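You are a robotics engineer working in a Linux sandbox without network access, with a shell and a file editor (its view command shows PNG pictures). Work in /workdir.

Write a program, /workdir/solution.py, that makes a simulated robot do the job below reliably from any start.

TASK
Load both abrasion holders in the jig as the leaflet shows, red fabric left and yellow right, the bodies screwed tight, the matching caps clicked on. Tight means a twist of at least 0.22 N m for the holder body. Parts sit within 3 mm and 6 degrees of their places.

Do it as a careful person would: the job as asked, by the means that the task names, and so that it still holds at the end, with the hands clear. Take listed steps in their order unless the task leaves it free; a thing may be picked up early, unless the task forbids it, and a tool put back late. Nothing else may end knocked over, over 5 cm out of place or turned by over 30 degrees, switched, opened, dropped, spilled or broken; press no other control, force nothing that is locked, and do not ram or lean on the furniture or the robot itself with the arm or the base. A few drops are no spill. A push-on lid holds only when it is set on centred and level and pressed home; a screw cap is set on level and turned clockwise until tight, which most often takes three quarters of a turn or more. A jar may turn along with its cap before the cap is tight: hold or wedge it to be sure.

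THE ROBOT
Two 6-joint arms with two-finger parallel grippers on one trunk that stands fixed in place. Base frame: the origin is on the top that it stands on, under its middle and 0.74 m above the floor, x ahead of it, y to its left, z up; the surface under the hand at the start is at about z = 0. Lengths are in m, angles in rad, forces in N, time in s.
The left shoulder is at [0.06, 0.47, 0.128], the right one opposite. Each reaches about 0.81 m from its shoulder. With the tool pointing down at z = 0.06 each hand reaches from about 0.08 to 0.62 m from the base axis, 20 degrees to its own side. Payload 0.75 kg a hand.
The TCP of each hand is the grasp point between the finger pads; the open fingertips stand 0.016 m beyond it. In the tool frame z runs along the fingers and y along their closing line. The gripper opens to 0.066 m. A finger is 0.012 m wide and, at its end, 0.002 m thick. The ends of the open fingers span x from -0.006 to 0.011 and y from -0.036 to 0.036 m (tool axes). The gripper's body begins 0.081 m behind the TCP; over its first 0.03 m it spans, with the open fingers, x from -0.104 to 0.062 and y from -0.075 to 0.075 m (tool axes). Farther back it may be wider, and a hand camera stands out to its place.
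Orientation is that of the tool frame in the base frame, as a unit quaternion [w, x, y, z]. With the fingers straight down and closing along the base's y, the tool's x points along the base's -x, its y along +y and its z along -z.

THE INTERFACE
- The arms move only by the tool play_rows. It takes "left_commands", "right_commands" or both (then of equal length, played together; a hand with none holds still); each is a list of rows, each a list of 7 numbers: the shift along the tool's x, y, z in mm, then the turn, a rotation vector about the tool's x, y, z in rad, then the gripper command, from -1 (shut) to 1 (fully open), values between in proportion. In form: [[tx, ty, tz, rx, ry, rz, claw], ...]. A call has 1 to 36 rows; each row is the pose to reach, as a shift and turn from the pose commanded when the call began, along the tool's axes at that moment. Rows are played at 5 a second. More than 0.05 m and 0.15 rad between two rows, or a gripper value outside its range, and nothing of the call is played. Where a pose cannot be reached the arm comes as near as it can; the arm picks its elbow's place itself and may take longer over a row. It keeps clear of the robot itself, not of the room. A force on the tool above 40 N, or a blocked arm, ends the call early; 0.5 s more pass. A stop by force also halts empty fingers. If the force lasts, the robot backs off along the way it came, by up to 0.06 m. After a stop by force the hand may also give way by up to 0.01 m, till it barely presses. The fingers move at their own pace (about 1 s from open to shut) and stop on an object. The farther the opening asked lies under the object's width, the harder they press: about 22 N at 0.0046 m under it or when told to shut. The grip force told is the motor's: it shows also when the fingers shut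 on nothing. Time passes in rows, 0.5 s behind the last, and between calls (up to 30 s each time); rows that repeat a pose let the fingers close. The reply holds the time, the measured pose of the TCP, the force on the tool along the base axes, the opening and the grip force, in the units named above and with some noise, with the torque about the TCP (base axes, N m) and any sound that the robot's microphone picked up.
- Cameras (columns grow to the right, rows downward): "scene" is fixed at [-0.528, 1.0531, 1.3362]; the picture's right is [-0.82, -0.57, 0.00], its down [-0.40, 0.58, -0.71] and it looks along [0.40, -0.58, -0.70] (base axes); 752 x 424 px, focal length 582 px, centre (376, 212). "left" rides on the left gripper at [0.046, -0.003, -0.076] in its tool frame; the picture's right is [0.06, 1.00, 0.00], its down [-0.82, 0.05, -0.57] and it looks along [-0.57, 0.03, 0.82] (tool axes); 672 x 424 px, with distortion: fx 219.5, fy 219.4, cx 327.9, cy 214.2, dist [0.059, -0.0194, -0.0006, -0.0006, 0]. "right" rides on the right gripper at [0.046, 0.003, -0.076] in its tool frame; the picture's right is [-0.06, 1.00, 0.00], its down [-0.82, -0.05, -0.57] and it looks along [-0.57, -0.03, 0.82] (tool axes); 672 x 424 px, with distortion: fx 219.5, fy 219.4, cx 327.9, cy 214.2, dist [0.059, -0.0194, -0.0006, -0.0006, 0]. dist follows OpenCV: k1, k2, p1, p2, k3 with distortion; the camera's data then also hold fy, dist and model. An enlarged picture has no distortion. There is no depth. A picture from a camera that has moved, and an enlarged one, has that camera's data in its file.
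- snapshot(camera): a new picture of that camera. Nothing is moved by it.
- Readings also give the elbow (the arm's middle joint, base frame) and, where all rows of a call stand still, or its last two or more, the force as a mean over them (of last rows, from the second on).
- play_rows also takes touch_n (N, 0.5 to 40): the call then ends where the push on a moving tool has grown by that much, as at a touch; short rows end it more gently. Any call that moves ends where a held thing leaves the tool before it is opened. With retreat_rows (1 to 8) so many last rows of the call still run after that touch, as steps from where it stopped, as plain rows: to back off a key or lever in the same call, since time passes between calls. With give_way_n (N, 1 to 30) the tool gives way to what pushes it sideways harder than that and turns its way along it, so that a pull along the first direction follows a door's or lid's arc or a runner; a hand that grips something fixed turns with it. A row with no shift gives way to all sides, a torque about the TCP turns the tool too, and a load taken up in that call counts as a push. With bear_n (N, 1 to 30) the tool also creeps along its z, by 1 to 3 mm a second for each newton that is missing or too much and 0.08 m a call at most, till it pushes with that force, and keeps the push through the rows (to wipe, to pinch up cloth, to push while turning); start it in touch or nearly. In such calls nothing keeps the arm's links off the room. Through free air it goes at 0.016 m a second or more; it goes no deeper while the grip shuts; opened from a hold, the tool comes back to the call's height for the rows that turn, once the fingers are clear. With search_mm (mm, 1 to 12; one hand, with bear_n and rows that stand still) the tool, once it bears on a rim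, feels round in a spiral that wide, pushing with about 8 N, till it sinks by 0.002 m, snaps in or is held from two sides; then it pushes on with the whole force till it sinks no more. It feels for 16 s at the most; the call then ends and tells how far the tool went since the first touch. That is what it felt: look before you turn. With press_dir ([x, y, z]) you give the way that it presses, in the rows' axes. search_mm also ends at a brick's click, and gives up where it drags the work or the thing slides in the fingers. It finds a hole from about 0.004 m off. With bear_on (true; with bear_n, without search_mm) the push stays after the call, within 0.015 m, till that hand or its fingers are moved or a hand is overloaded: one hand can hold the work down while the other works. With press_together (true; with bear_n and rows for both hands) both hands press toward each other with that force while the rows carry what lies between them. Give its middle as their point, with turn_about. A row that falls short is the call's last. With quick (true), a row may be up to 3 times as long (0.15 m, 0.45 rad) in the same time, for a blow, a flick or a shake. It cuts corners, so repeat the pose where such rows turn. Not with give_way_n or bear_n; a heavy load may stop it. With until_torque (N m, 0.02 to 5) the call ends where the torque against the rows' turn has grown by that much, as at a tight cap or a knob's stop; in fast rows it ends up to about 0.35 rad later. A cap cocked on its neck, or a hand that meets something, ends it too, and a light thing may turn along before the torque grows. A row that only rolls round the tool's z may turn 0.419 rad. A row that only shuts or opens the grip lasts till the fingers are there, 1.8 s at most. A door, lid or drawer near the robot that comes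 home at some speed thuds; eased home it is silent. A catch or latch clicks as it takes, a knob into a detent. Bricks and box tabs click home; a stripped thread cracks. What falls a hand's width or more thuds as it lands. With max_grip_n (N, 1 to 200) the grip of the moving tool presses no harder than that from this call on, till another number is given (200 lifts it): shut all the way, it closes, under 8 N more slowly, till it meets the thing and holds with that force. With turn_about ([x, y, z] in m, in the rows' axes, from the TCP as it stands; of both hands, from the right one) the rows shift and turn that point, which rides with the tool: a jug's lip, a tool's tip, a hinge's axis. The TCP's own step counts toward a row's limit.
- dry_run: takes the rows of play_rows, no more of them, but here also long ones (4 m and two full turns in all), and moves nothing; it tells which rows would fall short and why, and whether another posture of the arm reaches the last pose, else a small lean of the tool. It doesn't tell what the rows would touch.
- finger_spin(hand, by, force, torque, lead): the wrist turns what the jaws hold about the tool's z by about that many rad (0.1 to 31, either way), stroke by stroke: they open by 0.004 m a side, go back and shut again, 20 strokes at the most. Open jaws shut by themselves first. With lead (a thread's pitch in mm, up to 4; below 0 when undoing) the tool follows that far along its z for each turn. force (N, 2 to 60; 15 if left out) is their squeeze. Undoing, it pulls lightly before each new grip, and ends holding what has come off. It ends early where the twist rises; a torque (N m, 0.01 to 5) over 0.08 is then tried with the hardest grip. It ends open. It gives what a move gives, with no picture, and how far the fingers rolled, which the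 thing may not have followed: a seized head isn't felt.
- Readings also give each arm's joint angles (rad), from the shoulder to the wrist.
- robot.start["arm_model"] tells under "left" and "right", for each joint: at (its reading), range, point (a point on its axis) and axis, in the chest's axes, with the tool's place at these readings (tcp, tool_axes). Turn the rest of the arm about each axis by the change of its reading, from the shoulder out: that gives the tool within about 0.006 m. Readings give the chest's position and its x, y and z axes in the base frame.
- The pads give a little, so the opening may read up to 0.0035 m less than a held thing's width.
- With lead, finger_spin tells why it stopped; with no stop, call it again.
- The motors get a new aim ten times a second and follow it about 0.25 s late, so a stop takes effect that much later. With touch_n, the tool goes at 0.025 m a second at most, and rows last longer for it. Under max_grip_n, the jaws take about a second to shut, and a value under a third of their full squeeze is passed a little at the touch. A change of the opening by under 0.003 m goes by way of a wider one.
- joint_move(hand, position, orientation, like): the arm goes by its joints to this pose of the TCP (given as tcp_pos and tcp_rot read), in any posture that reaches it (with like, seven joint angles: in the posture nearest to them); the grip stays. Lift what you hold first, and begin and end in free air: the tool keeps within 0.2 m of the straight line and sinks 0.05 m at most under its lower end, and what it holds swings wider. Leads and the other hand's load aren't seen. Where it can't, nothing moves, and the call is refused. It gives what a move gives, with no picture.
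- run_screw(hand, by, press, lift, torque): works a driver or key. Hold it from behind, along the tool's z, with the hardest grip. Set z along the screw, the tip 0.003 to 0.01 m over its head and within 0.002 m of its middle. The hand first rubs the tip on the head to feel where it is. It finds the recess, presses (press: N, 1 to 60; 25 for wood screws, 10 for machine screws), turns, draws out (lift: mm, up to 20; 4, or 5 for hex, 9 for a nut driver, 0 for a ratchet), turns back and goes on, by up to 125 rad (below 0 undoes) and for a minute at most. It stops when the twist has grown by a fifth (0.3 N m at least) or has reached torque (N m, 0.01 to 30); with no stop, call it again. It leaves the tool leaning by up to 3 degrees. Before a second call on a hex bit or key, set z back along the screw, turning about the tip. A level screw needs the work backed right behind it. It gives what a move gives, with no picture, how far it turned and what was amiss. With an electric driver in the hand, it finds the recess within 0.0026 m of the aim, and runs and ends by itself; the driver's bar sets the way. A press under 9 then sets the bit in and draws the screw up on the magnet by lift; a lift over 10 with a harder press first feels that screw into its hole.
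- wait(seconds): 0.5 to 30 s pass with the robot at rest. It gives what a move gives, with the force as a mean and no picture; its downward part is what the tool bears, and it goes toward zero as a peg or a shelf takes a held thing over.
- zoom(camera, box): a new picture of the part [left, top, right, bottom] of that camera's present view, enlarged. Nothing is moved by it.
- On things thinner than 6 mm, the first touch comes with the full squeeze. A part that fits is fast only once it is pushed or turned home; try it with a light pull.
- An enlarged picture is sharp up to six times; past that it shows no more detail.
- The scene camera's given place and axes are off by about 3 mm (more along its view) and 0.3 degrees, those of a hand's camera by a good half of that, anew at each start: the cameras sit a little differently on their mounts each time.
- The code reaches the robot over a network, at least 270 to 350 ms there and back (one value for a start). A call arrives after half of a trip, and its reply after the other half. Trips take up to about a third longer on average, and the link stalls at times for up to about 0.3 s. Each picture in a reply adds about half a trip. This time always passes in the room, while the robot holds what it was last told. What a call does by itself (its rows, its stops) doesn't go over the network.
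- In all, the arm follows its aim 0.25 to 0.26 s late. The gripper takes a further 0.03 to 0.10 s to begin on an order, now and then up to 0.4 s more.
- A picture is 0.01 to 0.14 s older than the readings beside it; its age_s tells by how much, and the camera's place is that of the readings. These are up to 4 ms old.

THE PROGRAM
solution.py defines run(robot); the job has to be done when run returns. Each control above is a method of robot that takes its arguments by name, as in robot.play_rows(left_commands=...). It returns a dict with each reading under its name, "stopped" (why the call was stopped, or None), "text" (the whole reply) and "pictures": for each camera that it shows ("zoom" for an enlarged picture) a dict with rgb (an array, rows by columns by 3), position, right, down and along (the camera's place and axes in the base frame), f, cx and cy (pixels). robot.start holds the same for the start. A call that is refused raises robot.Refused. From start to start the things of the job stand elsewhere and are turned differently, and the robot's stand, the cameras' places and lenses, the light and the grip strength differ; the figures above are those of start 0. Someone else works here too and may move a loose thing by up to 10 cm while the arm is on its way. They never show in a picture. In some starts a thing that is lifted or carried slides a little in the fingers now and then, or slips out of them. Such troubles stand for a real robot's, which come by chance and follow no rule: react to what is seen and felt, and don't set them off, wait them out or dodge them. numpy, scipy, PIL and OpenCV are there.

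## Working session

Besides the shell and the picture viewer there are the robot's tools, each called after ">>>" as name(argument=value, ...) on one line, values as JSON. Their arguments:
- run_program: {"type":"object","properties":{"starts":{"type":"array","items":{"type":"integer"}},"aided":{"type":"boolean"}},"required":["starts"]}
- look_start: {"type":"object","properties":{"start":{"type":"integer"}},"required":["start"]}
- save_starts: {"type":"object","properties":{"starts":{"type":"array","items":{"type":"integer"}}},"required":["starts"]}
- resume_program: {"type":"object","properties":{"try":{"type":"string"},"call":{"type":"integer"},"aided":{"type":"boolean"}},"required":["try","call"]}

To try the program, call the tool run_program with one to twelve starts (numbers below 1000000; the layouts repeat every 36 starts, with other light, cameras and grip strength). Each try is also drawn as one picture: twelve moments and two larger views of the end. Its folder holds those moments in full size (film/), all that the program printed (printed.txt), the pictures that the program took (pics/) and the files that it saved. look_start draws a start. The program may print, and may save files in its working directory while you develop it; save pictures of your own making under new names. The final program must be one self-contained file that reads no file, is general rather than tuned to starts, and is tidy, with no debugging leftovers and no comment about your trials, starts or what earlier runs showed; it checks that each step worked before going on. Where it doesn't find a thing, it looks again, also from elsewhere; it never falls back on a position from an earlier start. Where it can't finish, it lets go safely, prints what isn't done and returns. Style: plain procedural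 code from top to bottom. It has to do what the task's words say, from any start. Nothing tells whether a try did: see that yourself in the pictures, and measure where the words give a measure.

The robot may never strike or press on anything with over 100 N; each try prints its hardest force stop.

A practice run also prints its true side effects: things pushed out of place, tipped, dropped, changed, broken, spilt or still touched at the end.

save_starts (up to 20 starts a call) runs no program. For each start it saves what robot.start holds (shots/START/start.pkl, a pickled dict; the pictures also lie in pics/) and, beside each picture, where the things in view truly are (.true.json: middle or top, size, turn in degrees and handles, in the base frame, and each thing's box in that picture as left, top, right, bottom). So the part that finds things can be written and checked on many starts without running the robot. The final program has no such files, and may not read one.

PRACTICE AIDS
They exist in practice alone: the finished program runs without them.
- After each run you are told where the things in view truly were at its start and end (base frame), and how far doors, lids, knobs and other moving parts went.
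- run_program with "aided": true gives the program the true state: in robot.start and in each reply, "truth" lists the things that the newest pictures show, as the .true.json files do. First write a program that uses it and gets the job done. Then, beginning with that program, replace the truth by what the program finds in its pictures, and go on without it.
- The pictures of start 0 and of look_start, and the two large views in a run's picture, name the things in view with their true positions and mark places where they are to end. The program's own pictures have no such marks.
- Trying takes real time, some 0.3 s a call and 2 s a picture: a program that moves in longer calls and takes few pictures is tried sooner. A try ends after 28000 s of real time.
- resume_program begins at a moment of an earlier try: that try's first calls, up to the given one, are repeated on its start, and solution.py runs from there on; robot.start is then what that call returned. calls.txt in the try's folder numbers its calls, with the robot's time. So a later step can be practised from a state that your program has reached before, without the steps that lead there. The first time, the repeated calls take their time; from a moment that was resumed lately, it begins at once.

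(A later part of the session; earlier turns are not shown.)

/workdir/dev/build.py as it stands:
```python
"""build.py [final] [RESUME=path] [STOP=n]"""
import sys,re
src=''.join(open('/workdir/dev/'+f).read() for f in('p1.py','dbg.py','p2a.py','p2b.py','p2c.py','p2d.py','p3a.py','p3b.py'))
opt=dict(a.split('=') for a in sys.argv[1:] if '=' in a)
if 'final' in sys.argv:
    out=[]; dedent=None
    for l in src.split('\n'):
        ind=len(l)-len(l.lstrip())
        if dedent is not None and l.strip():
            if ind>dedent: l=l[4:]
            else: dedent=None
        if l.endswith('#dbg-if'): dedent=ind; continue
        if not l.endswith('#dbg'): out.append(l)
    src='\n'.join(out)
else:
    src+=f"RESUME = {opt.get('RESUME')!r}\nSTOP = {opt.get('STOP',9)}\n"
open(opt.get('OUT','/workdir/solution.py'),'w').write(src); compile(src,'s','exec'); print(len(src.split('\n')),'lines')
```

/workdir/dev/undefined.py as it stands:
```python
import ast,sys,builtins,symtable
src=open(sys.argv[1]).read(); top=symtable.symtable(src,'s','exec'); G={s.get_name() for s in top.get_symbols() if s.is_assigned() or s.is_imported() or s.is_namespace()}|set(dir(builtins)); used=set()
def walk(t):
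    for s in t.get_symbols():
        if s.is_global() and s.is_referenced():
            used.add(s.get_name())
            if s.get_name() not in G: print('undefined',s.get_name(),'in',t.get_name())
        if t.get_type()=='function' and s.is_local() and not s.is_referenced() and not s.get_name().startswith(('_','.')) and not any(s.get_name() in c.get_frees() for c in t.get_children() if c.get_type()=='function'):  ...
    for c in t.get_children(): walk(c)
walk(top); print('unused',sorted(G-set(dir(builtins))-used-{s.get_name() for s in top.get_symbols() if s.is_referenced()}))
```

```bash
cd /workdir/dev; cat p2b.py; cat p2c.py
```

```text
# ---------------------------------------------------------------- the parts in pictures

# Half section of each kind of part as (radius, height) in millimetres. The nut's base is a hexagon.
SECTIONS = {kind: np.array(corners) / 1000 for kind, corners in {
    "nut": [(14.3, 0), (25, 0), (25, 8), (22, 8), (22, 13), (20.4, 13.9), (19.6, 13), (19.6, 2.4), (14.3, 2)],
    "fabric": [(0, 0.3), (18.9, 0.3), (18.9, 1.8), (0, 1.8)],
    "foam": [(0, 0.4), (18.9, 0.4), (18.9, 3.9), (0, 3.9)],
    "insert": [(0, 0.4), (19.1, 0.4), (19.1, 5.7), (18.25, 6.7), (6, 6.7), (6, 16.4), (4.65, 18.4), (0, 18.4)],
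    "body": [(5.1, 1.4), (25.7, 1.4), (25.7, 15.3), (10.9, 16.1), (10.9, 40.4), (6.1, 41), (5.1, 39.9)],
    "spindle": [(0, 0), (4.95, 0), (4.95, 49.5), (8.9, 49.5), (8.9, 53), (4.9, 54.3), (4.9, 90.4), (3.8, 92.2), (0, 92.2)],
    "weight": [(5.35, 0.9), (25.85, 0.9), (25.85, 22.5), (24.85, 23.6), (6.35, 23.6), (5.35, 22.5)],
    "cap": [(5, 0.1), (8.85, 0.1), (8.85, 14.2), (7.85, 15.9), (0, 15.9), (0, 10), (5, 10)],
}.items()}
RASTERS = {kind: cv2.erode(cv2.fillPoly(np.zeros((960, 280), np.float32), [np.int32(section * 1e4 + [0, 5])], 1),
                           np.ones((5, 5))) for kind, section in SECTIONS.items()}


def radius(kind):
    return 0.029 if kind == "nut" else SECTIONS[kind][:, 0].max()


def height(kind):
    return SECTIONS[kind][:, 1].max()


def placed(kind, p, R=np.eye(3)):
    """A part with the middle of its foot at p."""
    return SimpleNamespace(kind=kind, p=np.array(p, float), R=R)


def is_inside(solid, points):
    local = (points - solid.p) @ solid.R
    r = np.hypot(local[..., 0], local[..., 1])
    if solid.kind == "nut":
        flats = np.abs(local[..., :2] @ np.array([[1, 0.5, -0.5], [0, 0.866, 0.866]])).max(-1)
        r = np.where(r > 0.023, np.maximum(flats, 0.023), r)
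    return sample(RASTERS[solid.kind], np.stack([r * 1e4 + 0.5, local[..., 2] * 1e4 + 5.5], -1)) > 0.5


def is_hidden(points, eye, solids):
    rays = points[:, None] + unit(eye - points)[:, None] * (0.0006 + 0.11 * np.linspace(0, 1, 90) ** 1.7)[:, None]
    return np.any([is_inside(solid, rays).any(1) for solid in solids], 0)


def part_edges(part, eye, others=(), count=None):
    """The edges of a part that show from eye: points, at most count of them, and tangents in the part's own frame."""
    section, local = SECTIONS[part.kind], (eye - part.p) @ part.R
    points, tangents = [], []

    def add_line(a, b, spacing):
        count = max(3, int(np.linalg.norm(b - a) / spacing))
        points.append(a + (b - a) * ((np.arange(count) + 0.8) / (count + 0.6))[:, None])
        tangents.append(np.tile(unit(b - a), (count, 1)))

    for (r, z), (next_r, next_z) in zip(section, np.roll(section, -1, 0)):
        if part.kind == "nut" and r == 0.025:
            corners = np.c_[hexagon(r), np.full(6, z)]
            for a, b in zip(corners, np.roll(corners, -1, 0)):
                add_line(a, b, 0.002)
        elif r > 0:
            angles = np.linspace(0, 2 * np.pi, max(32, int(r * 2200)), endpoint=False)
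            points.append(np.c_[r * np.cos(angles), r * np.sin(angles), np.full_like(angles, z)])
            tangents.append(np.c_[-np.sin(angles), np.cos(angles), 0 * angles])
            if next_r == r and next_z > z + 0.005 and np.hypot(*local[:2]) > r:
                for sign in (1, -1):
                    angle = np.arctan2(local[1], local[0]) + sign * np.arccos(r / np.hypot(*local[:2]))
                    add_line(*np.array([[r * np.cos(angle), r * np.sin(angle), level] for level in (z, next_z)]), 0.004)
    points, tangents = np.concatenate(points), np.concatenate(tangents)
    if count is not None:
        some = np.linspace(0, len(points) - 1, 2 * count).astype(int)
        points, tangents = points[some], tangents[some]
    shown = np.flatnonzero(~is_hidden(part.p + points @ part.R.T, eye, [part, *others]))
    if count is not None and len(shown) > count:
        shown = shown[np.linspace(0, len(shown) - 1, count).astype(int)]
    return points[shown], tangents[shown]


def prepare(view):
    """Add to a view what the fits need: its tones, what the fingers hide, and its colours against the mat's."""
    if hasattr(view, "tones"):
        return
    view.tones = cv2.GaussianBlur(np.log(view.rgb + 15), (0, 0), 0.7)
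    view.hidden = finger_mask(view)
    light = view.tones[..., 1]
    red, blue = view.tones[..., 0] - light, view.tones[..., 2] - light
    mat = (view.hidden == 0) & (red < -0.09) & (blue < -0.01)
    if mat.sum() < 500:
        mat = view.hidden == 0
    light, red, blue = (channel - np.median(channel[mat][::7]) for channel in (light, red, blue))

    def ramp(values, zero, one):
        return np.clip((values - zero) / (one - zero), 0, 1)

    grey = ramp(red, 0.06, 0.13) * ramp(red, 0.5, 0.4) * ramp(blue, -0.18, -0.08) * ramp(blue, 0.4, 0.3)
    view.brass = ramp(view.tones[..., 0] - view.tones[..., 2], 0.15, 0.45)
    view.colours = {"red": ramp(red, 0.45, 0.7),
                    "yellow": ramp(blue, -0.08, -0.2) * ramp(red, 0.04, 0.12) * ramp(red, 0.75, 0.6),
                    "pale": grey * ramp(light, -0.5, -0.25),
                    "black": np.maximum(grey * ramp(light, 0.5, 0.0), ramp(light, -0.4, -0.7) * ramp(red, 0.5, 0.4))}


def free_edges(view, part, others, floor):
    """The part's edges that show in the view: points in the part's frame, and tangents in the world."""
    points, tangents = part_edges(part, view.p, others)
    world = part.p + points @ part.R.T
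    pixels = project(view, world)
    free = in_picture(view, pixels) & (world[:, 2] > floor)
    if free.any():
        free &= sample(view.hidden, pixels[None])[0] < 0.1
    return points[free], tangents[free] @ part.R.T


def centre(part):
    return part.p + part.R[:, 2] * height(part.kind) / 2


def pixels_per_metre(view, part):
    return view.focus[0] / max((centre(part) - view.p) @ view.R[:, 2], 0.05)


def edge_matches(views, part, others, floor):
    """How well the pictures bear out each of the part's edge points at this pose, from 0 to 1."""
    matches = []
    for view in views:
        points, tangents = free_edges(view, part, others, floor)
        if len(points):
            leeway = max(0.5, np.round(0.0005 * pixels_per_metre(view, part)) / 2)
            offsets, steps = edge_profiles(view, view.tones, part.p + points @ part.R.T, tangents, tangents,
                                           3 * leeway + 0.5)[2:]
            strength = np.linalg.norm(steps, axis=2)
            on_edge = strength[:, np.abs(offsets) <= leeway].max(1)
            matches += list(np.minimum(on_edge / 0.25, 1) * (on_edge / (strength.max(1) + 1e-6)) ** 2)
    return matches


def turn_of_flats(views, nut):
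    """By how much a nut has to be turned about its axis for its hexagon to match the brass in the pictures."""
    def match(yaw):
        total = 0.0
        for view in views:
            points, _, normals = prism_outline(hexagon(0.025, yaw), 0, 0.008, (view.p - nut.p) @ nut.R, spacing=0.002)
            sides = points + normals * np.array([-0.0012, -0.0005, 0.0005, 0.0012])[:, None, None]
            pixels = project(view, nut.p + sides @ nut.R.T)
            total += ([1, 1, -1, -1] @ sample(view.brass, pixels) * (sample(view.hidden, pixels) < 0.1).all(0)).sum()
        return total

    rough = max(np.arange(-10, 10) * np.pi / 60, key=match)
    return max(rough + np.arange(-4, 5) * 0.01, key=match)


def fit_part(views, part, spread, search, others=(), axes=np.eye(3), pivot=None, floor=-1.0):
    """Fit a part's edges to the pictures, starting from its pose. The result also holds its support.

    spread is how far it may have shifted along, and turned about, the columns of axes; the shifts are
    searched as far as search. What lies under the level floor is taken to be hidden.
    """
    for view in views:
        prepare(view)
    pivot = centre(part) if pivot is None else pivot
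    spread = np.maximum(spread, 1e-6)
    x, spin = np.zeros(6), np.eye(3)
    scale = np.mean([pixels_per_metre(view, part) for view in views])

    def moved(x):
        R = turn(axes @ x[3:])
        return placed(part.kind, pivot + R @ (part.p - pivot) + axes @ x[:3], R @ part.R @ spin)

    def profiles(x, width):
        start, edges, strengths = moved(x), [], []
        for view in views:
            points, tangents = free_edges(view, start, others, floor)
            if len(points):
                pixels, across, offsets, steps = edge_profiles(view, view.tones, start.p + points @ start.R.T,
                                                               tangents, tangents, width)
                edges.append((view, points, pixels, across))
                strengths.append(np.linalg.norm(steps, axis=2))
        if sum(map(len, strengths)) < 15:
            raise Trouble("a part is out of sight")

        def shifts(x):
            at = moved(x)
            return np.concatenate([((project(view, at.p + points @ at.R.T) - pixels) * across).sum(1)
                                   for view, points, pixels, across in edges])

        return offsets, np.concatenate(strengths), shifts

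    try:
        for reach in (search, search / 3):
            offsets, strength, shifts = profiles(x, int(np.clip(1.8 * reach * scale, 3, 120)))
            slope = np.stack([shifts(x + 1e-4 * np.eye(6)[i]) / 1e-4 for i in range(3)])
            strength = cv2.GaussianBlur(np.minimum(strength, 0.35), (0, 1), max(0.5, reach * scale / 7))
            counts = np.minimum(3 * spread[:3] / reach, 1) * [12, 12, 6]
            grid = np.stack(np.meshgrid(*[np.arange(-int(n), int(n) + 1) * reach / 12 for n in counts]), -1).reshape(-1, 3)
            columns = np.clip(np.rint((grid @ slope - offsets[0]) * 2).astype(int), 0, len(offsets) - 1)
            scores = strength[np.arange(len(strength)), columns].mean(1)
            x[:3] += grid[(scores * (1 - 0.02 * (((x[:3] + grid) / spread[:3]) ** 2).sum(1))).argmax()]
        if part.kind == "nut":
            spin = turn(UP * turn_of_flats(views, moved(x)))
        for width in (0.0009, 0.0006, 0.0004):
            width = max(1.5, np.round(width * scale * 2) / 2)
            offsets, strength, shifts = profiles(x, width)
            offset, peak = peaks(offsets, strength, np.exp(-(offsets[1:-1] / width) ** 2))
            x = robust_fit(lambda x: (shifts(x) - offset)[peak > 0.07], spread, x, width / 3, 2)[0]
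    except Trouble:
        x = np.zeros(6)
    fitted = moved(x)
    matches = edge_matches(views, fitted, others, floor)
    fitted.support, fitted.edges = np.mean(matches) if len(matches) >= 15 else 0.0, len(matches)
    fitted.x = x  #dbg
    for view in views:  #dbg
        if view.index >= 0: LOG[view.index].setdefault('fits', []).append(dict(start=placed(part.kind, part.p, part.R), fit=fitted, pose=(view.p, view.R), tool=view.tool, args=(spread, search, [placed(o.kind, o.p, o.R) for o in others], axes, pivot, floor)))  #dbg
    return fitted


# ---------------------------------------------------------------- finding things

TABLE = (-0.08, 0.62, -0.6, 0.6)            # the part of the table that is searched: x from, to, y from, to
RACK = 0.10                                 # the rack behind the middle of the jig
RACK_TOP = 0.005
PEDESTALS = (0.165, 0.095, -0.095, -0.165)  # along the rack
PEDESTAL_RADIUS, PEDESTAL_TOP = 0.012, 0.019
SOCKETS = (0.026, -0.026)
LEAFLET = np.array([0.21, 0.12, 0.27])      # half its width, how far its top leans back, its height
# What each thing looks like from above: kind, colour, level of its widest face, and the rings
# (from radius, to radius) that do and do not show that colour.
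LOOKS = {
    "nut": ("nut", "yellow", 0.007, (0.016, 0.023), [(0, 0.007), (0.034, 0.04)]),
    "red fabric": ("fabric", "red", 0.002, (0, 0.016), [(0.023, 0.028)]),
    "yellow fabric": ("fabric", "yellow", 0.002, (0, 0.016), [(0.023, 0.028)]),
    "foam": ("foam", "pale", 0.004, (0, 0.016), [(0.023, 0.028)]),
    "insert": ("insert", "pale", 0.006, (0.007, 0.016), [(0.022, 0.026)]),
    "body": ("body", "black", 0.015, (0.013, 0.024), [(0.032, 0.038)]),
    "weight": ("weight", "pale", 0.024, (0.017, 0.024), [(0.03, 0.035)]),
    "red cap": ("cap", "red", 0.011, (0, 0.007), [(0.014, 0.018)]),
    "yellow cap": ("cap", "yellow", 0.011, (0, 0.007), [(0.014, 0.018)]),
}


def colour_of(part):
    return LOOKS[part.name][1] if part.name in LOOKS else "pale"


def ring_kernel(ring, cell):
    steps = np.arange(-int(ring[1] / cell), int(ring[1] / cell) + 1) * cell
    distance = np.hypot(*np.meshgrid(steps, steps))
    kernel = ((distance >= ring[0]) & (distance <= ring[1])).astype(np.float32)
    return kernel / kernel.sum()


def leaflet_points(leaflet, across, up):
    """Points of the leaflet's face; across runs from -1 to 1 and up from 0 to 1."""
    x, y, yaw = leaflet
    local = np.stack(np.broadcast_arrays(up * LEAFLET[1], across * LEAFLET[0], up * LEAFLET[2]), -1)
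    return [x, y, 0] + local @ turn(UP * yaw).T


def find_leaflet(views, jig):
    """Middle and heading of the leaflet's foot: a long pale edge behind the rack. None if there is none."""
    area, cell = (jig[0] + RACK - 0.1, 0.8, -0.5, 0.5), 0.004
    pale = seen = 1e-6
    for view in views:
        prepare(view)
        pale = pale + ground_map(view, view.colours["pale"] * (1 - view.hidden), 0, area, cell)
        seen = seen + ground_map(view, 1 - view.hidden, 0, area, cell)
    pale = (pale / seen - 0.5) * (seen > 0.5)
    length = int(2 * LEAFLET[0] / cell)
    kernel = np.zeros((9, length + 12), np.float32)
    kernel[:4], kernel[5:, 6:-6], kernel[5:7, :4], kernel[5:7, -4:] = -1, 1, -4, -4
    best = (0.45, None)
    for yaw in np.arange(-0.45, 0.46, 0.015):
        spin = cv2.getRotationMatrix2D((pale.shape[1] / 2, pale.shape[0] / 2), np.degrees(yaw), 1)
        score = cv2.filter2D(cv2.warpAffine(pale, spin, pale.shape[::-1], flags=cv2.INTER_LINEAR | cv2.WARP_INVERSE_MAP),
                             -1, kernel / np.abs(kernel).sum() * 2)
        row, column = np.unravel_index(score.argmax(), score.shape)
        if score[row, column] > best[0]:
            y, x = spin @ [column, row, 1] * cell
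            best = (score[row, column], np.array([area[0] + x, area[2] + y, yaw]))
    note('   leaflet', best[0], best[1] * 1000 if best[1] is not None else None)  #dbg
    return best[1]


def cover(view, shapes):
    """Where these shapes, each given by its corners, hide the view."""
    mask = np.zeros(view.rgb.shape[:2], np.float32)
    for shape in shapes:
        local = (shape - view.p) @ view.R
        shape = shape[local[:, 2] > 0.3 * np.linalg.norm(local, axis=1)]
        if len(shape) > 2:
            cv2.fillConvexPoly(mask, cv2.convexHull(project(view, shape).astype(np.int32)), 1)
    return mask


def tiers(part):
    """A part as a stack of cylinders: radius and height of each."""
    section = SECTIONS[part.kind]
    return [(radius(part.kind) if r == section[:, 0].max() else r, section[section[:, 0] >= r, 1].max())
            for r in np.unique(section[section[:, 0] > 0.004, 0])]


def part_shapes(parts):
    angles = np.linspace(0, 2 * np.pi, 16, endpoint=False)
    return [part.p + np.concatenate([np.c_[r * np.cos(angles), r * np.sin(angles), np.full(16, z)] for z in (0, up)]) @ part.R.T
            for part in parts for r, up in tiers(part)]


def open_mat(job, view):
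    """Where the view is not hidden by the fingers and their load, the leaflet or the parts that are off the mat."""
    shapes = part_shapes([part for part in job.parts if part.place not in ("mat", "hand", "lost")] + view.load)
    if job.leaflet is not None:
        across, up = np.meshgrid(np.linspace(-1.02, 1.02, 12), np.linspace(0, 1.05, 8))
        shapes.append(leaflet_points(job.leaflet, across, up).reshape(-1, 3))
    return (1 - view.hidden) * (1 - cover(view, shapes))


def is_on_mat(job, p, r):
    """Whether a thing of radius r can lie on the mat there."""
    x, y = p[:2] - job.jig[:2]
    gaps = [np.hypot(max(abs(x + 0.005) - 0.045, 0), max(abs(y) - 0.095, 0)),
            np.hypot(max(abs(x) - 0.011, 0), max(abs(y) - 0.118, 0)),
            np.hypot(max(abs(x - RACK) - 0.02, 0), max(abs(y) - 0.185, 0)),
            np.linalg.norm(p[:2] - trunk(job)) - 0.05]
    gaps += [np.linalg.norm(p[:2] - shoulder(hand)) - 0.095 for hand in job.hands]
    return min(gaps) > 0.6 * r


def has_its_texture(view, part):
    """A foam disc is plain, while the steel parts of its colour show a stub or a hole."""
    if colour_of(part) != "pale" or part.kind == "spindle":
        return True
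    steps = np.linspace(-0.009, 0.009, 11)
    face = np.stack(np.broadcast_arrays(steps, steps[:, None], min(height(part.kind), LOOKS[part.name][2] + 0.001)), -1)
    pixels = project(view, part.p + face.reshape(-1, 3) @ part.R.T)[None]
    tones = sample(view.tones, pixels)[sample(view.hidden, pixels) < 0.1]
    if len(tones) < 60:
        return True
    return (np.percentile(np.linalg.norm(tones - np.median(tones, 0), axis=1), 90) < 0.1) == (part.kind == "foam")


def sightings(job, view, names, middle, reach):
    """Things round middle that look like one of these names and stand on the mat, each with a score."""
    prepare(view)
    mask, cell, found = open_mat(job, view), 0.002, []
    area = (max(TABLE[0], middle[0] - reach), min(TABLE[1], middle[0] + reach),
            max(TABLE[2], middle[1] - reach), min(TABLE[3], middle[1] + reach))
    for name in names:
        kind, colour, level, inside, outsides = LOOKS[name]
        shown = ground_map(view, np.dstack([view.colours[colour] * mask, mask]), level, area, cell)
        score, free = cv2.filter2D(shown, -1, ring_kernel(inside, cell)).transpose(2, 0, 1)
        for ring in outsides:
            share, known = cv2.filter2D(shown, -1, ring_kernel(ring, cell)).transpose(2, 0, 1)
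            score = score - share - 0.5 * np.maximum(1 - known - 0.2, 0)
        score = cv2.GaussianBlur(score * (free > 0.85), (0, 0), 1.0)
        for _ in range(8):
            row, column = np.unravel_index(score.argmax(), score.shape)
            likeness, p = score[row, column], np.array([area[0] + row * cell, area[2] + column * cell, 0])
            if likeness < 0.4:
                break
            cv2.circle(score, (int(column), int(row)), 12, 0, -1)
            if is_on_mat(job, p, radius(kind)):
                seen = fit_standing(view, placed(kind, p), 0.005)
                seen.name, seen.place, seen.score = name, "mat", likeness + 1.5 * seen.support - 1.3
                seen.likeness = likeness  #dbg
                if has_its_texture(view, seen):
                    found.append(seen)
    return found


def fit_standing(view, part, search):
    """Fit a part that stands upright on a known level."""
    return fit_part([view], placed(part.kind, part.p), np.array([0.01, 0.01, 0.001, 0, 0, 0.02]), search)


def tally(found, wanted):
    """The parts that the sightings bear out best: as many of each name as are wanted, and none in another's room."""
    def gap(a, b):
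        return np.linalg.norm((a.p - b.p)[:2])

    found, parts = [seen for seen in found if seen.score > 0], []
    for seen in found:
        seen.votes = sum(other.score for other in found if other.name == seen.name and gap(seen, other) < 0.01)
    for seen in sorted(found, key=lambda seen: -seen.votes - seen.score):
        if seen.votes > 0.45 and sum(part.name == seen.name for part in parts) < wanted.count(seen.name) \
                and all(gap(seen, part) > 0.8 * (radius(seen.kind) + radius(part.kind)) for part in parts):
            parts.append(seen)
    return parts


def disc_poses():
    """The ways a disc can lie on its pedestal or lean against it: its foot from the pedestal's, and its axes."""
    steps = np.arange(-0.012, 0.0121, 0.002)
    poses = [([x, y, PEDESTAL_TOP], np.eye(3)) for x in steps for y in steps if np.hypot(x, y) < 0.0125]
    for angle in np.arange(0, 2 * np.pi, np.pi / 18):
        outward = np.array([np.cos(angle), np.sin(angle), 0])
        for tilt in np.radians(np.arange(23, 64, 4)):
            for ground in (RACK_TOP, 0.0):
                edge = outward * (PEDESTAL_RADIUS + (PEDESTAL_TOP - ground) / np.tan(tilt)) + UP * ground
                R = turn(np.cross(UP, outward) * tilt)
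                if (abs(edge[0]) < 0.02) == (ground > 0):
                    poses.append((edge - R @ outward * radius("fabric"), R))
    return np.array([p for p, _ in poses]), np.array([R for _, R in poses])


DISC_FEET, DISC_AXES = disc_poses()


def disc_on_rack(views, name, pedestal):
    """The pose at this pedestal that best matches the disc's colour in the views, with a score."""
    kind, colour = LOOKS[name][:2]
    angles = np.linspace(0, 2 * np.pi, 16, endpoint=False)
    rings = np.concatenate([np.c_[r * np.cos(angles), r * np.sin(angles), np.full(16, z * height(kind))]
                            for r, z in ((0.009, 1), (0.017, 1), (0.022, 0.5))])
    points = pedestal + DISC_FEET[:, None] + rings @ DISC_AXES.transpose(0, 2, 1)
    shown = free = 0.0
    for view in views:
        prepare(view)
        near = (0.2 / np.linalg.norm(pedestal - view.p)) ** 2
        pixels = project(view, points)
        shown = shown + near * sample(view.colours[colour] * (1 - view.hidden), pixels)
        free = free + near * sample(1 - view.hidden, pixels)
    share = shown / (free + 0.02)
    scores = share[:, :32].mean(1) - share[:, 32:].mean(1)
    disc = placed(kind, pedestal + DISC_FEET[scores.argmax()], DISC_AXES[scores.argmax()])
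    disc.name, disc.place, disc.score, disc.pedestal = name, "rack", scores.max(), pedestal
    return disc


def rack_parts(job, views, wanted):
    """The wanted discs and spindles that the views show in the rack."""
    parts, names = [], {name for name in wanted if name.endswith(("fabric", "foam"))}
    for y in PEDESTALS if names else ():
        disc = max((disc_on_rack(views, name, job.jig + [RACK, y, 0]) for name in names), key=lambda disc: disc.score)
        note('   disc', disc.name, disc.score, (disc.p - disc.pedestal) * 1000, disc.R[:, 2])  #dbg
        if disc.score > 0.4:
            parts.append(disc)
    for y in SOCKETS if "spindle" in wanted else ():
        spindle = placed("spindle", job.jig + [RACK, y, RACK_TOP])
        spindle.name, spindle.place = "spindle", "rack"
        spread = np.array([0.002, 0.002, 0, 0, 0, 0])
        if any(fit_part([view], spindle, spread, 0.002, floor=0.03).support > 0.6 for view in views):
            parts.append(spindle)
    return parts


def trunk(job):
    return np.mean([hand.calibration[8:10] for hand in job.hands], 0)
```

```bash
cd /workdir/dev; python - <<'E'
s=open('build.py').read()
s=s.replace('''STOP = {opt.get('STOP',9)}\\n"''','''STOP = {opt.get('STOP',9)}\\nDROP = {opt.get('DROP','None')}\\n"''')
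open('build.py','w').write(s)
E
grep -n DROP build.py; python build.py; python undefined.py /workdir/solution.py | grep -v "unused local"; tail -4 /workdir/solution.py; cat p2d.py
```

```text
16:    src+=f"RESUME = {opt.get('RESUME')!r}\nSTOP = {opt.get('STOP',9)}\nDROP = {opt.get('DROP','None')}\n"
2255 lines
undefined part in top
unused ['copy', 'os', 'run']
    print('t', robot.t, 'cpu', int(time.process_time()), 'wall', int(time.time() - T0), [len(h.parts) for h in job.holders], [t[11:75] for t in TEXT if t.startswith('!!')][:6]); dump(robot)  #dbg
RESUME = None
STOP = 9
DROP = None


# ---------------------------------------------------------------- finding a part that has fallen

CELL = 0.0025                   # of the grid on which a fallen part is searched


def axes_toward(axis):
    """A part's axes when its own points along axis."""
    about = np.cross(UP, axis)
    return turn((unit(about) if np.linalg.norm(about) > 1e-6 else np.array([1.0, 0, 0])) * np.arccos(np.clip(axis[2], -1, 1)))


def attitudes(kind):
    """Axes of a part for all the ways it may have come to lie."""
    step = min(0.0048 / max(radius(kind), height(kind) / 2), np.pi / 10)
    tilts = np.linspace(0, np.pi / 2, int(np.pi / 2 / step) + 2)
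    if kind == "spindle":
        tilts = np.r_[0, tilts[tilts > 0.7], np.pi - tilts[tilts > 0.9]]
    elif kind not in ("fabric", "foam", "weight"):
        tilts = np.r_[tilts, np.pi - tilts[:-1]]
    return [axes_toward([np.sin(tilt) * np.cos(way), np.sin(tilt) * np.sin(way), np.cos(tilt)]) for tilt in tilts
            for way in np.linspace(0, 2 * np.pi, int(2 * np.pi * np.sin(tilt) / step) + 1, endpoint=False)]


def material(kind):
    """Some points well inside a part, in its own frame."""
    cloud = np.random.default_rng(0).uniform([-1, -1, 0], 1, (400, 3)) * [radius(kind), radius(kind), height(kind)]
    return cloud[is_inside(placed(kind, np.zeros(3)), cloud[None])[0]][:16]


def known_edges(job, view, others):
    """Where the view shows edges of the jig and of the other parts."""
    points, tangents = jig_edges(job.jig, view.p)[:2]
    ends = [np.stack([points - 0.0025 * tangents, points + 0.0025 * tangents], 1)]
    for other in others:
        points, tangents = part_edges(other, view.p, [each for each in others if each is not other and each.place == "jig"])
        ends.append(other.p + np.stack([points - 0.0015 * tangents, points + 0.0015 * tangents], 1) @ other.R.T)
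    lines = np.clip(project(view, np.concatenate(ends)), -9000, 9000).astype(np.int32)
    return cv2.polylines(np.zeros(view.rgb.shape[:2], np.float32), list(lines), False, 1, int(3 * view.focus[0] / 219))


def evidence(job, view, colour, others, xs, ys, zs):
    """How strongly, from 0 to 5, the view shows new edges of eight directions, and the colour, at each place of a grid."""
    prepare(view)
    eye, pixel = view.p, 0.001
    scales = np.minimum(eye[2] / np.maximum(eye[2] - zs, 0.01), 2.5)[:, None]
    rows, columns = eye[0] + (xs - eye[0]) * scales, eye[1] + (ys - eye[1]) * scales
    area = (rows.min(), rows.max() + 2 * pixel, columns.min(), columns.max() + 2 * pixel)
    tones, shown, new, tint = (ground_map(view, image, 0, area, pixel) for image in (
        view.tones, 1 - view.hidden, 1 - known_edges(job, view, others), view.colours[colour]))
    shown = cv2.erode(shown, np.ones((5, 5))) > 0.9
    along_x, along_y = (cv2.Sobel(tones, -1, *order) / 8 for order in ((0, 1), (1, 0)))
    total = (along_x ** 2 + along_y ** 2).sum(2) + 1e-9
    strength = np.clip(np.sqrt(total) / 0.07 - 0.2, 0, 1) * np.maximum(new, 0.3)
    maps = []
    for angle in np.arange(8) * np.pi / 8:
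        across = ((along_y * np.cos(angle) - along_x * np.sin(angle)) ** 2).sum(2) / total
        maps.append(cv2.dilate((strength * across ** 3).astype(np.float32), np.ones((4, 4))))
    maps = np.rint(5 * np.where(shown, maps + [tint], 0.35)).astype(np.uint8)
    rows, columns = ((rows - area[0]) / pixel).astype(int), ((columns - area[2]) / pixel).astype(int)
    return np.ascontiguousarray(maps[:, rows[:, :, None], columns[:, None, :]])


def is_sunk(job, points):
    """Which points lie inside the table, the jig's plate or the rack's."""
    x, y, z = np.moveaxis(points - job.jig, -1, 0)
    level = np.select([(abs(x + 0.005) < 0.045) & (abs(y) < 0.095), (abs(x - RACK) < 0.02) & (abs(y) < 0.185)],
                      [PLATE_TOP, RACK_TOP], 0.0)
    return z < level - 0.001


def rough_poses(job, views, part, others, obstacles, middle, reach):
    """Poses round middle at which the part's edges and colour show, the best first."""
    kind = part.kind
    size = np.hypot(radius(kind), height(kind) / 2)
    count, rim = 2 * int(reach / CELL) + 1, int(size / CELL) + 2
    xs, ys = (middle[i] + (np.arange(count + 2 * rim) - count // 2 - rim) * CELL for i in (0, 1))
    ground = np.zeros((count, count), np.float32)
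    for x, y, r, top in obstacles[np.argsort(obstacles[:, 3])]:
        if top < 0.14:
            cv2.circle(ground, (int((y - ys[rim]) / CELL), int((x - xs[rim]) / CELL)), int((r + size) / CELL) + 1,
                       min(top, 0.135 if kind == "cap" else 0.06), -1)
    lifts = np.arange(int(ground.max() / CELL) + 2) * CELL
    carried = lifts[:, None, None] <= ground + CELL
    zs = np.arange(len(lifts) + 2 * rim) * CELL
    volumes = [evidence(job, view, colour_of(part), others, xs, ys, zs) for view in views]
    inner, poses = material(kind), []
    for R in attitudes(kind):
        lying = placed(kind, -R[:, 2] * height(kind) / 2, R)
        lying.p[2] -= np.concatenate(part_shapes([lying]))[:, 2].min()
        score = 0.0
        for view, volume in zip(views, volumes):
            eye = view.p - np.r_[middle[:2], 0]
            points, tangents = part_edges(lying, eye, count=32)
            points, tangents = lying.p + points @ R.T, tangents @ R.T
            tangents = tangents - (eye - points) * (tangents[:, 2] / (eye - points)[:, 2])[:, None]
            channels = np.rint(np.arctan2(tangents[:, 1], tangents[:, 0]) * 8 / np.pi).astype(int) % 8
            channels = np.r_[channels, np.full(len(inner), 8)]
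            cells = np.rint(np.r_[points, lying.p + inner @ R.T] / CELL).astype(int) + [rim, rim, 0]
            votes = np.zeros(carried.shape, np.uint8)
            for channel, (i, j, k) in zip(channels, np.maximum(cells, 0)):
                votes += volume[channel, k:k + len(lifts), i:i + count, j:j + count]
            score = score + votes * np.float32(0.2 / len(channels) / len(views))
        k, i, j = np.unravel_index((score * carried).argmax(), carried.shape)
        poses.append(placed(kind, lying.p + [xs[rim + i], ys[rim + j], lifts[k]], R))
        poses[-1].score = score[k, i, j]
    return sorted(poses, key=lambda pose: -pose.score)


def spot_part(job, views, part, obstacles, middle, reach):
    """The likeliest pose of a part that lies anyhow round middle, with a score."""
    others = [other for other in job.parts if other is not part and other.place != "lost"
              and np.linalg.norm((other.p - middle)[:2]) < 1.5 * reach + 0.08]
    inner, tried, fits = material(part.kind), [], []

    def overlap(pose, solids):
        points = (pose.p + inner @ pose.R.T)[None]
        return np.any([is_sunk(job, points)] + [is_inside(solid, points) for solid in solids], 0).mean()

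    for rough in rough_poses(job, views, part, others, obstacles, middle, reach):
        alike = [pose for pose in tried if np.linalg.norm(centre(pose) - centre(rough)) < 0.01
                 and pose.R[:, 2] @ rough.R[:, 2] > 0.5]
        if len(alike) >= 3 or overlap(rough, others) > 0.5:
            continue
        tried.append(rough)
        near = [other for other in others if np.linalg.norm((other.p - centre(rough))[:2]) < 0.08]
        seen = fit_part(views, rough, np.array([0.003] * 3 + [0.15] * 3), 0.003, near)
        seen = fit_part(views, seen, np.array([0.002] * 3 + [0.08] * 3), 0.0015, near)
        points = (seen.p + inner @ seen.R.T)[None]
        likeness = np.mean([sample(view.colours[colour_of(part)], project(view, points)) for view in views])
        seen.score = seen.support + 0.3 * (likeness - 1) - overlap(seen, near)
        seen.rough, seen.likeness = rough.score, likeness  #dbg
        fits.append(seen)
        if len(fits) == 14:
            break
    for f in sorted(fits, key=lambda f: -f.score)[:3]: note('   spot', [v.index for v in views], part.name, centre(f) * 1000, f.R[:, 2], 'score', f.score, f.support, f.likeness, f.rough, [g is f for g in fits].index(True))  #dbg
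    return max(fits, key=lambda seen: seen.score, default=None)
```

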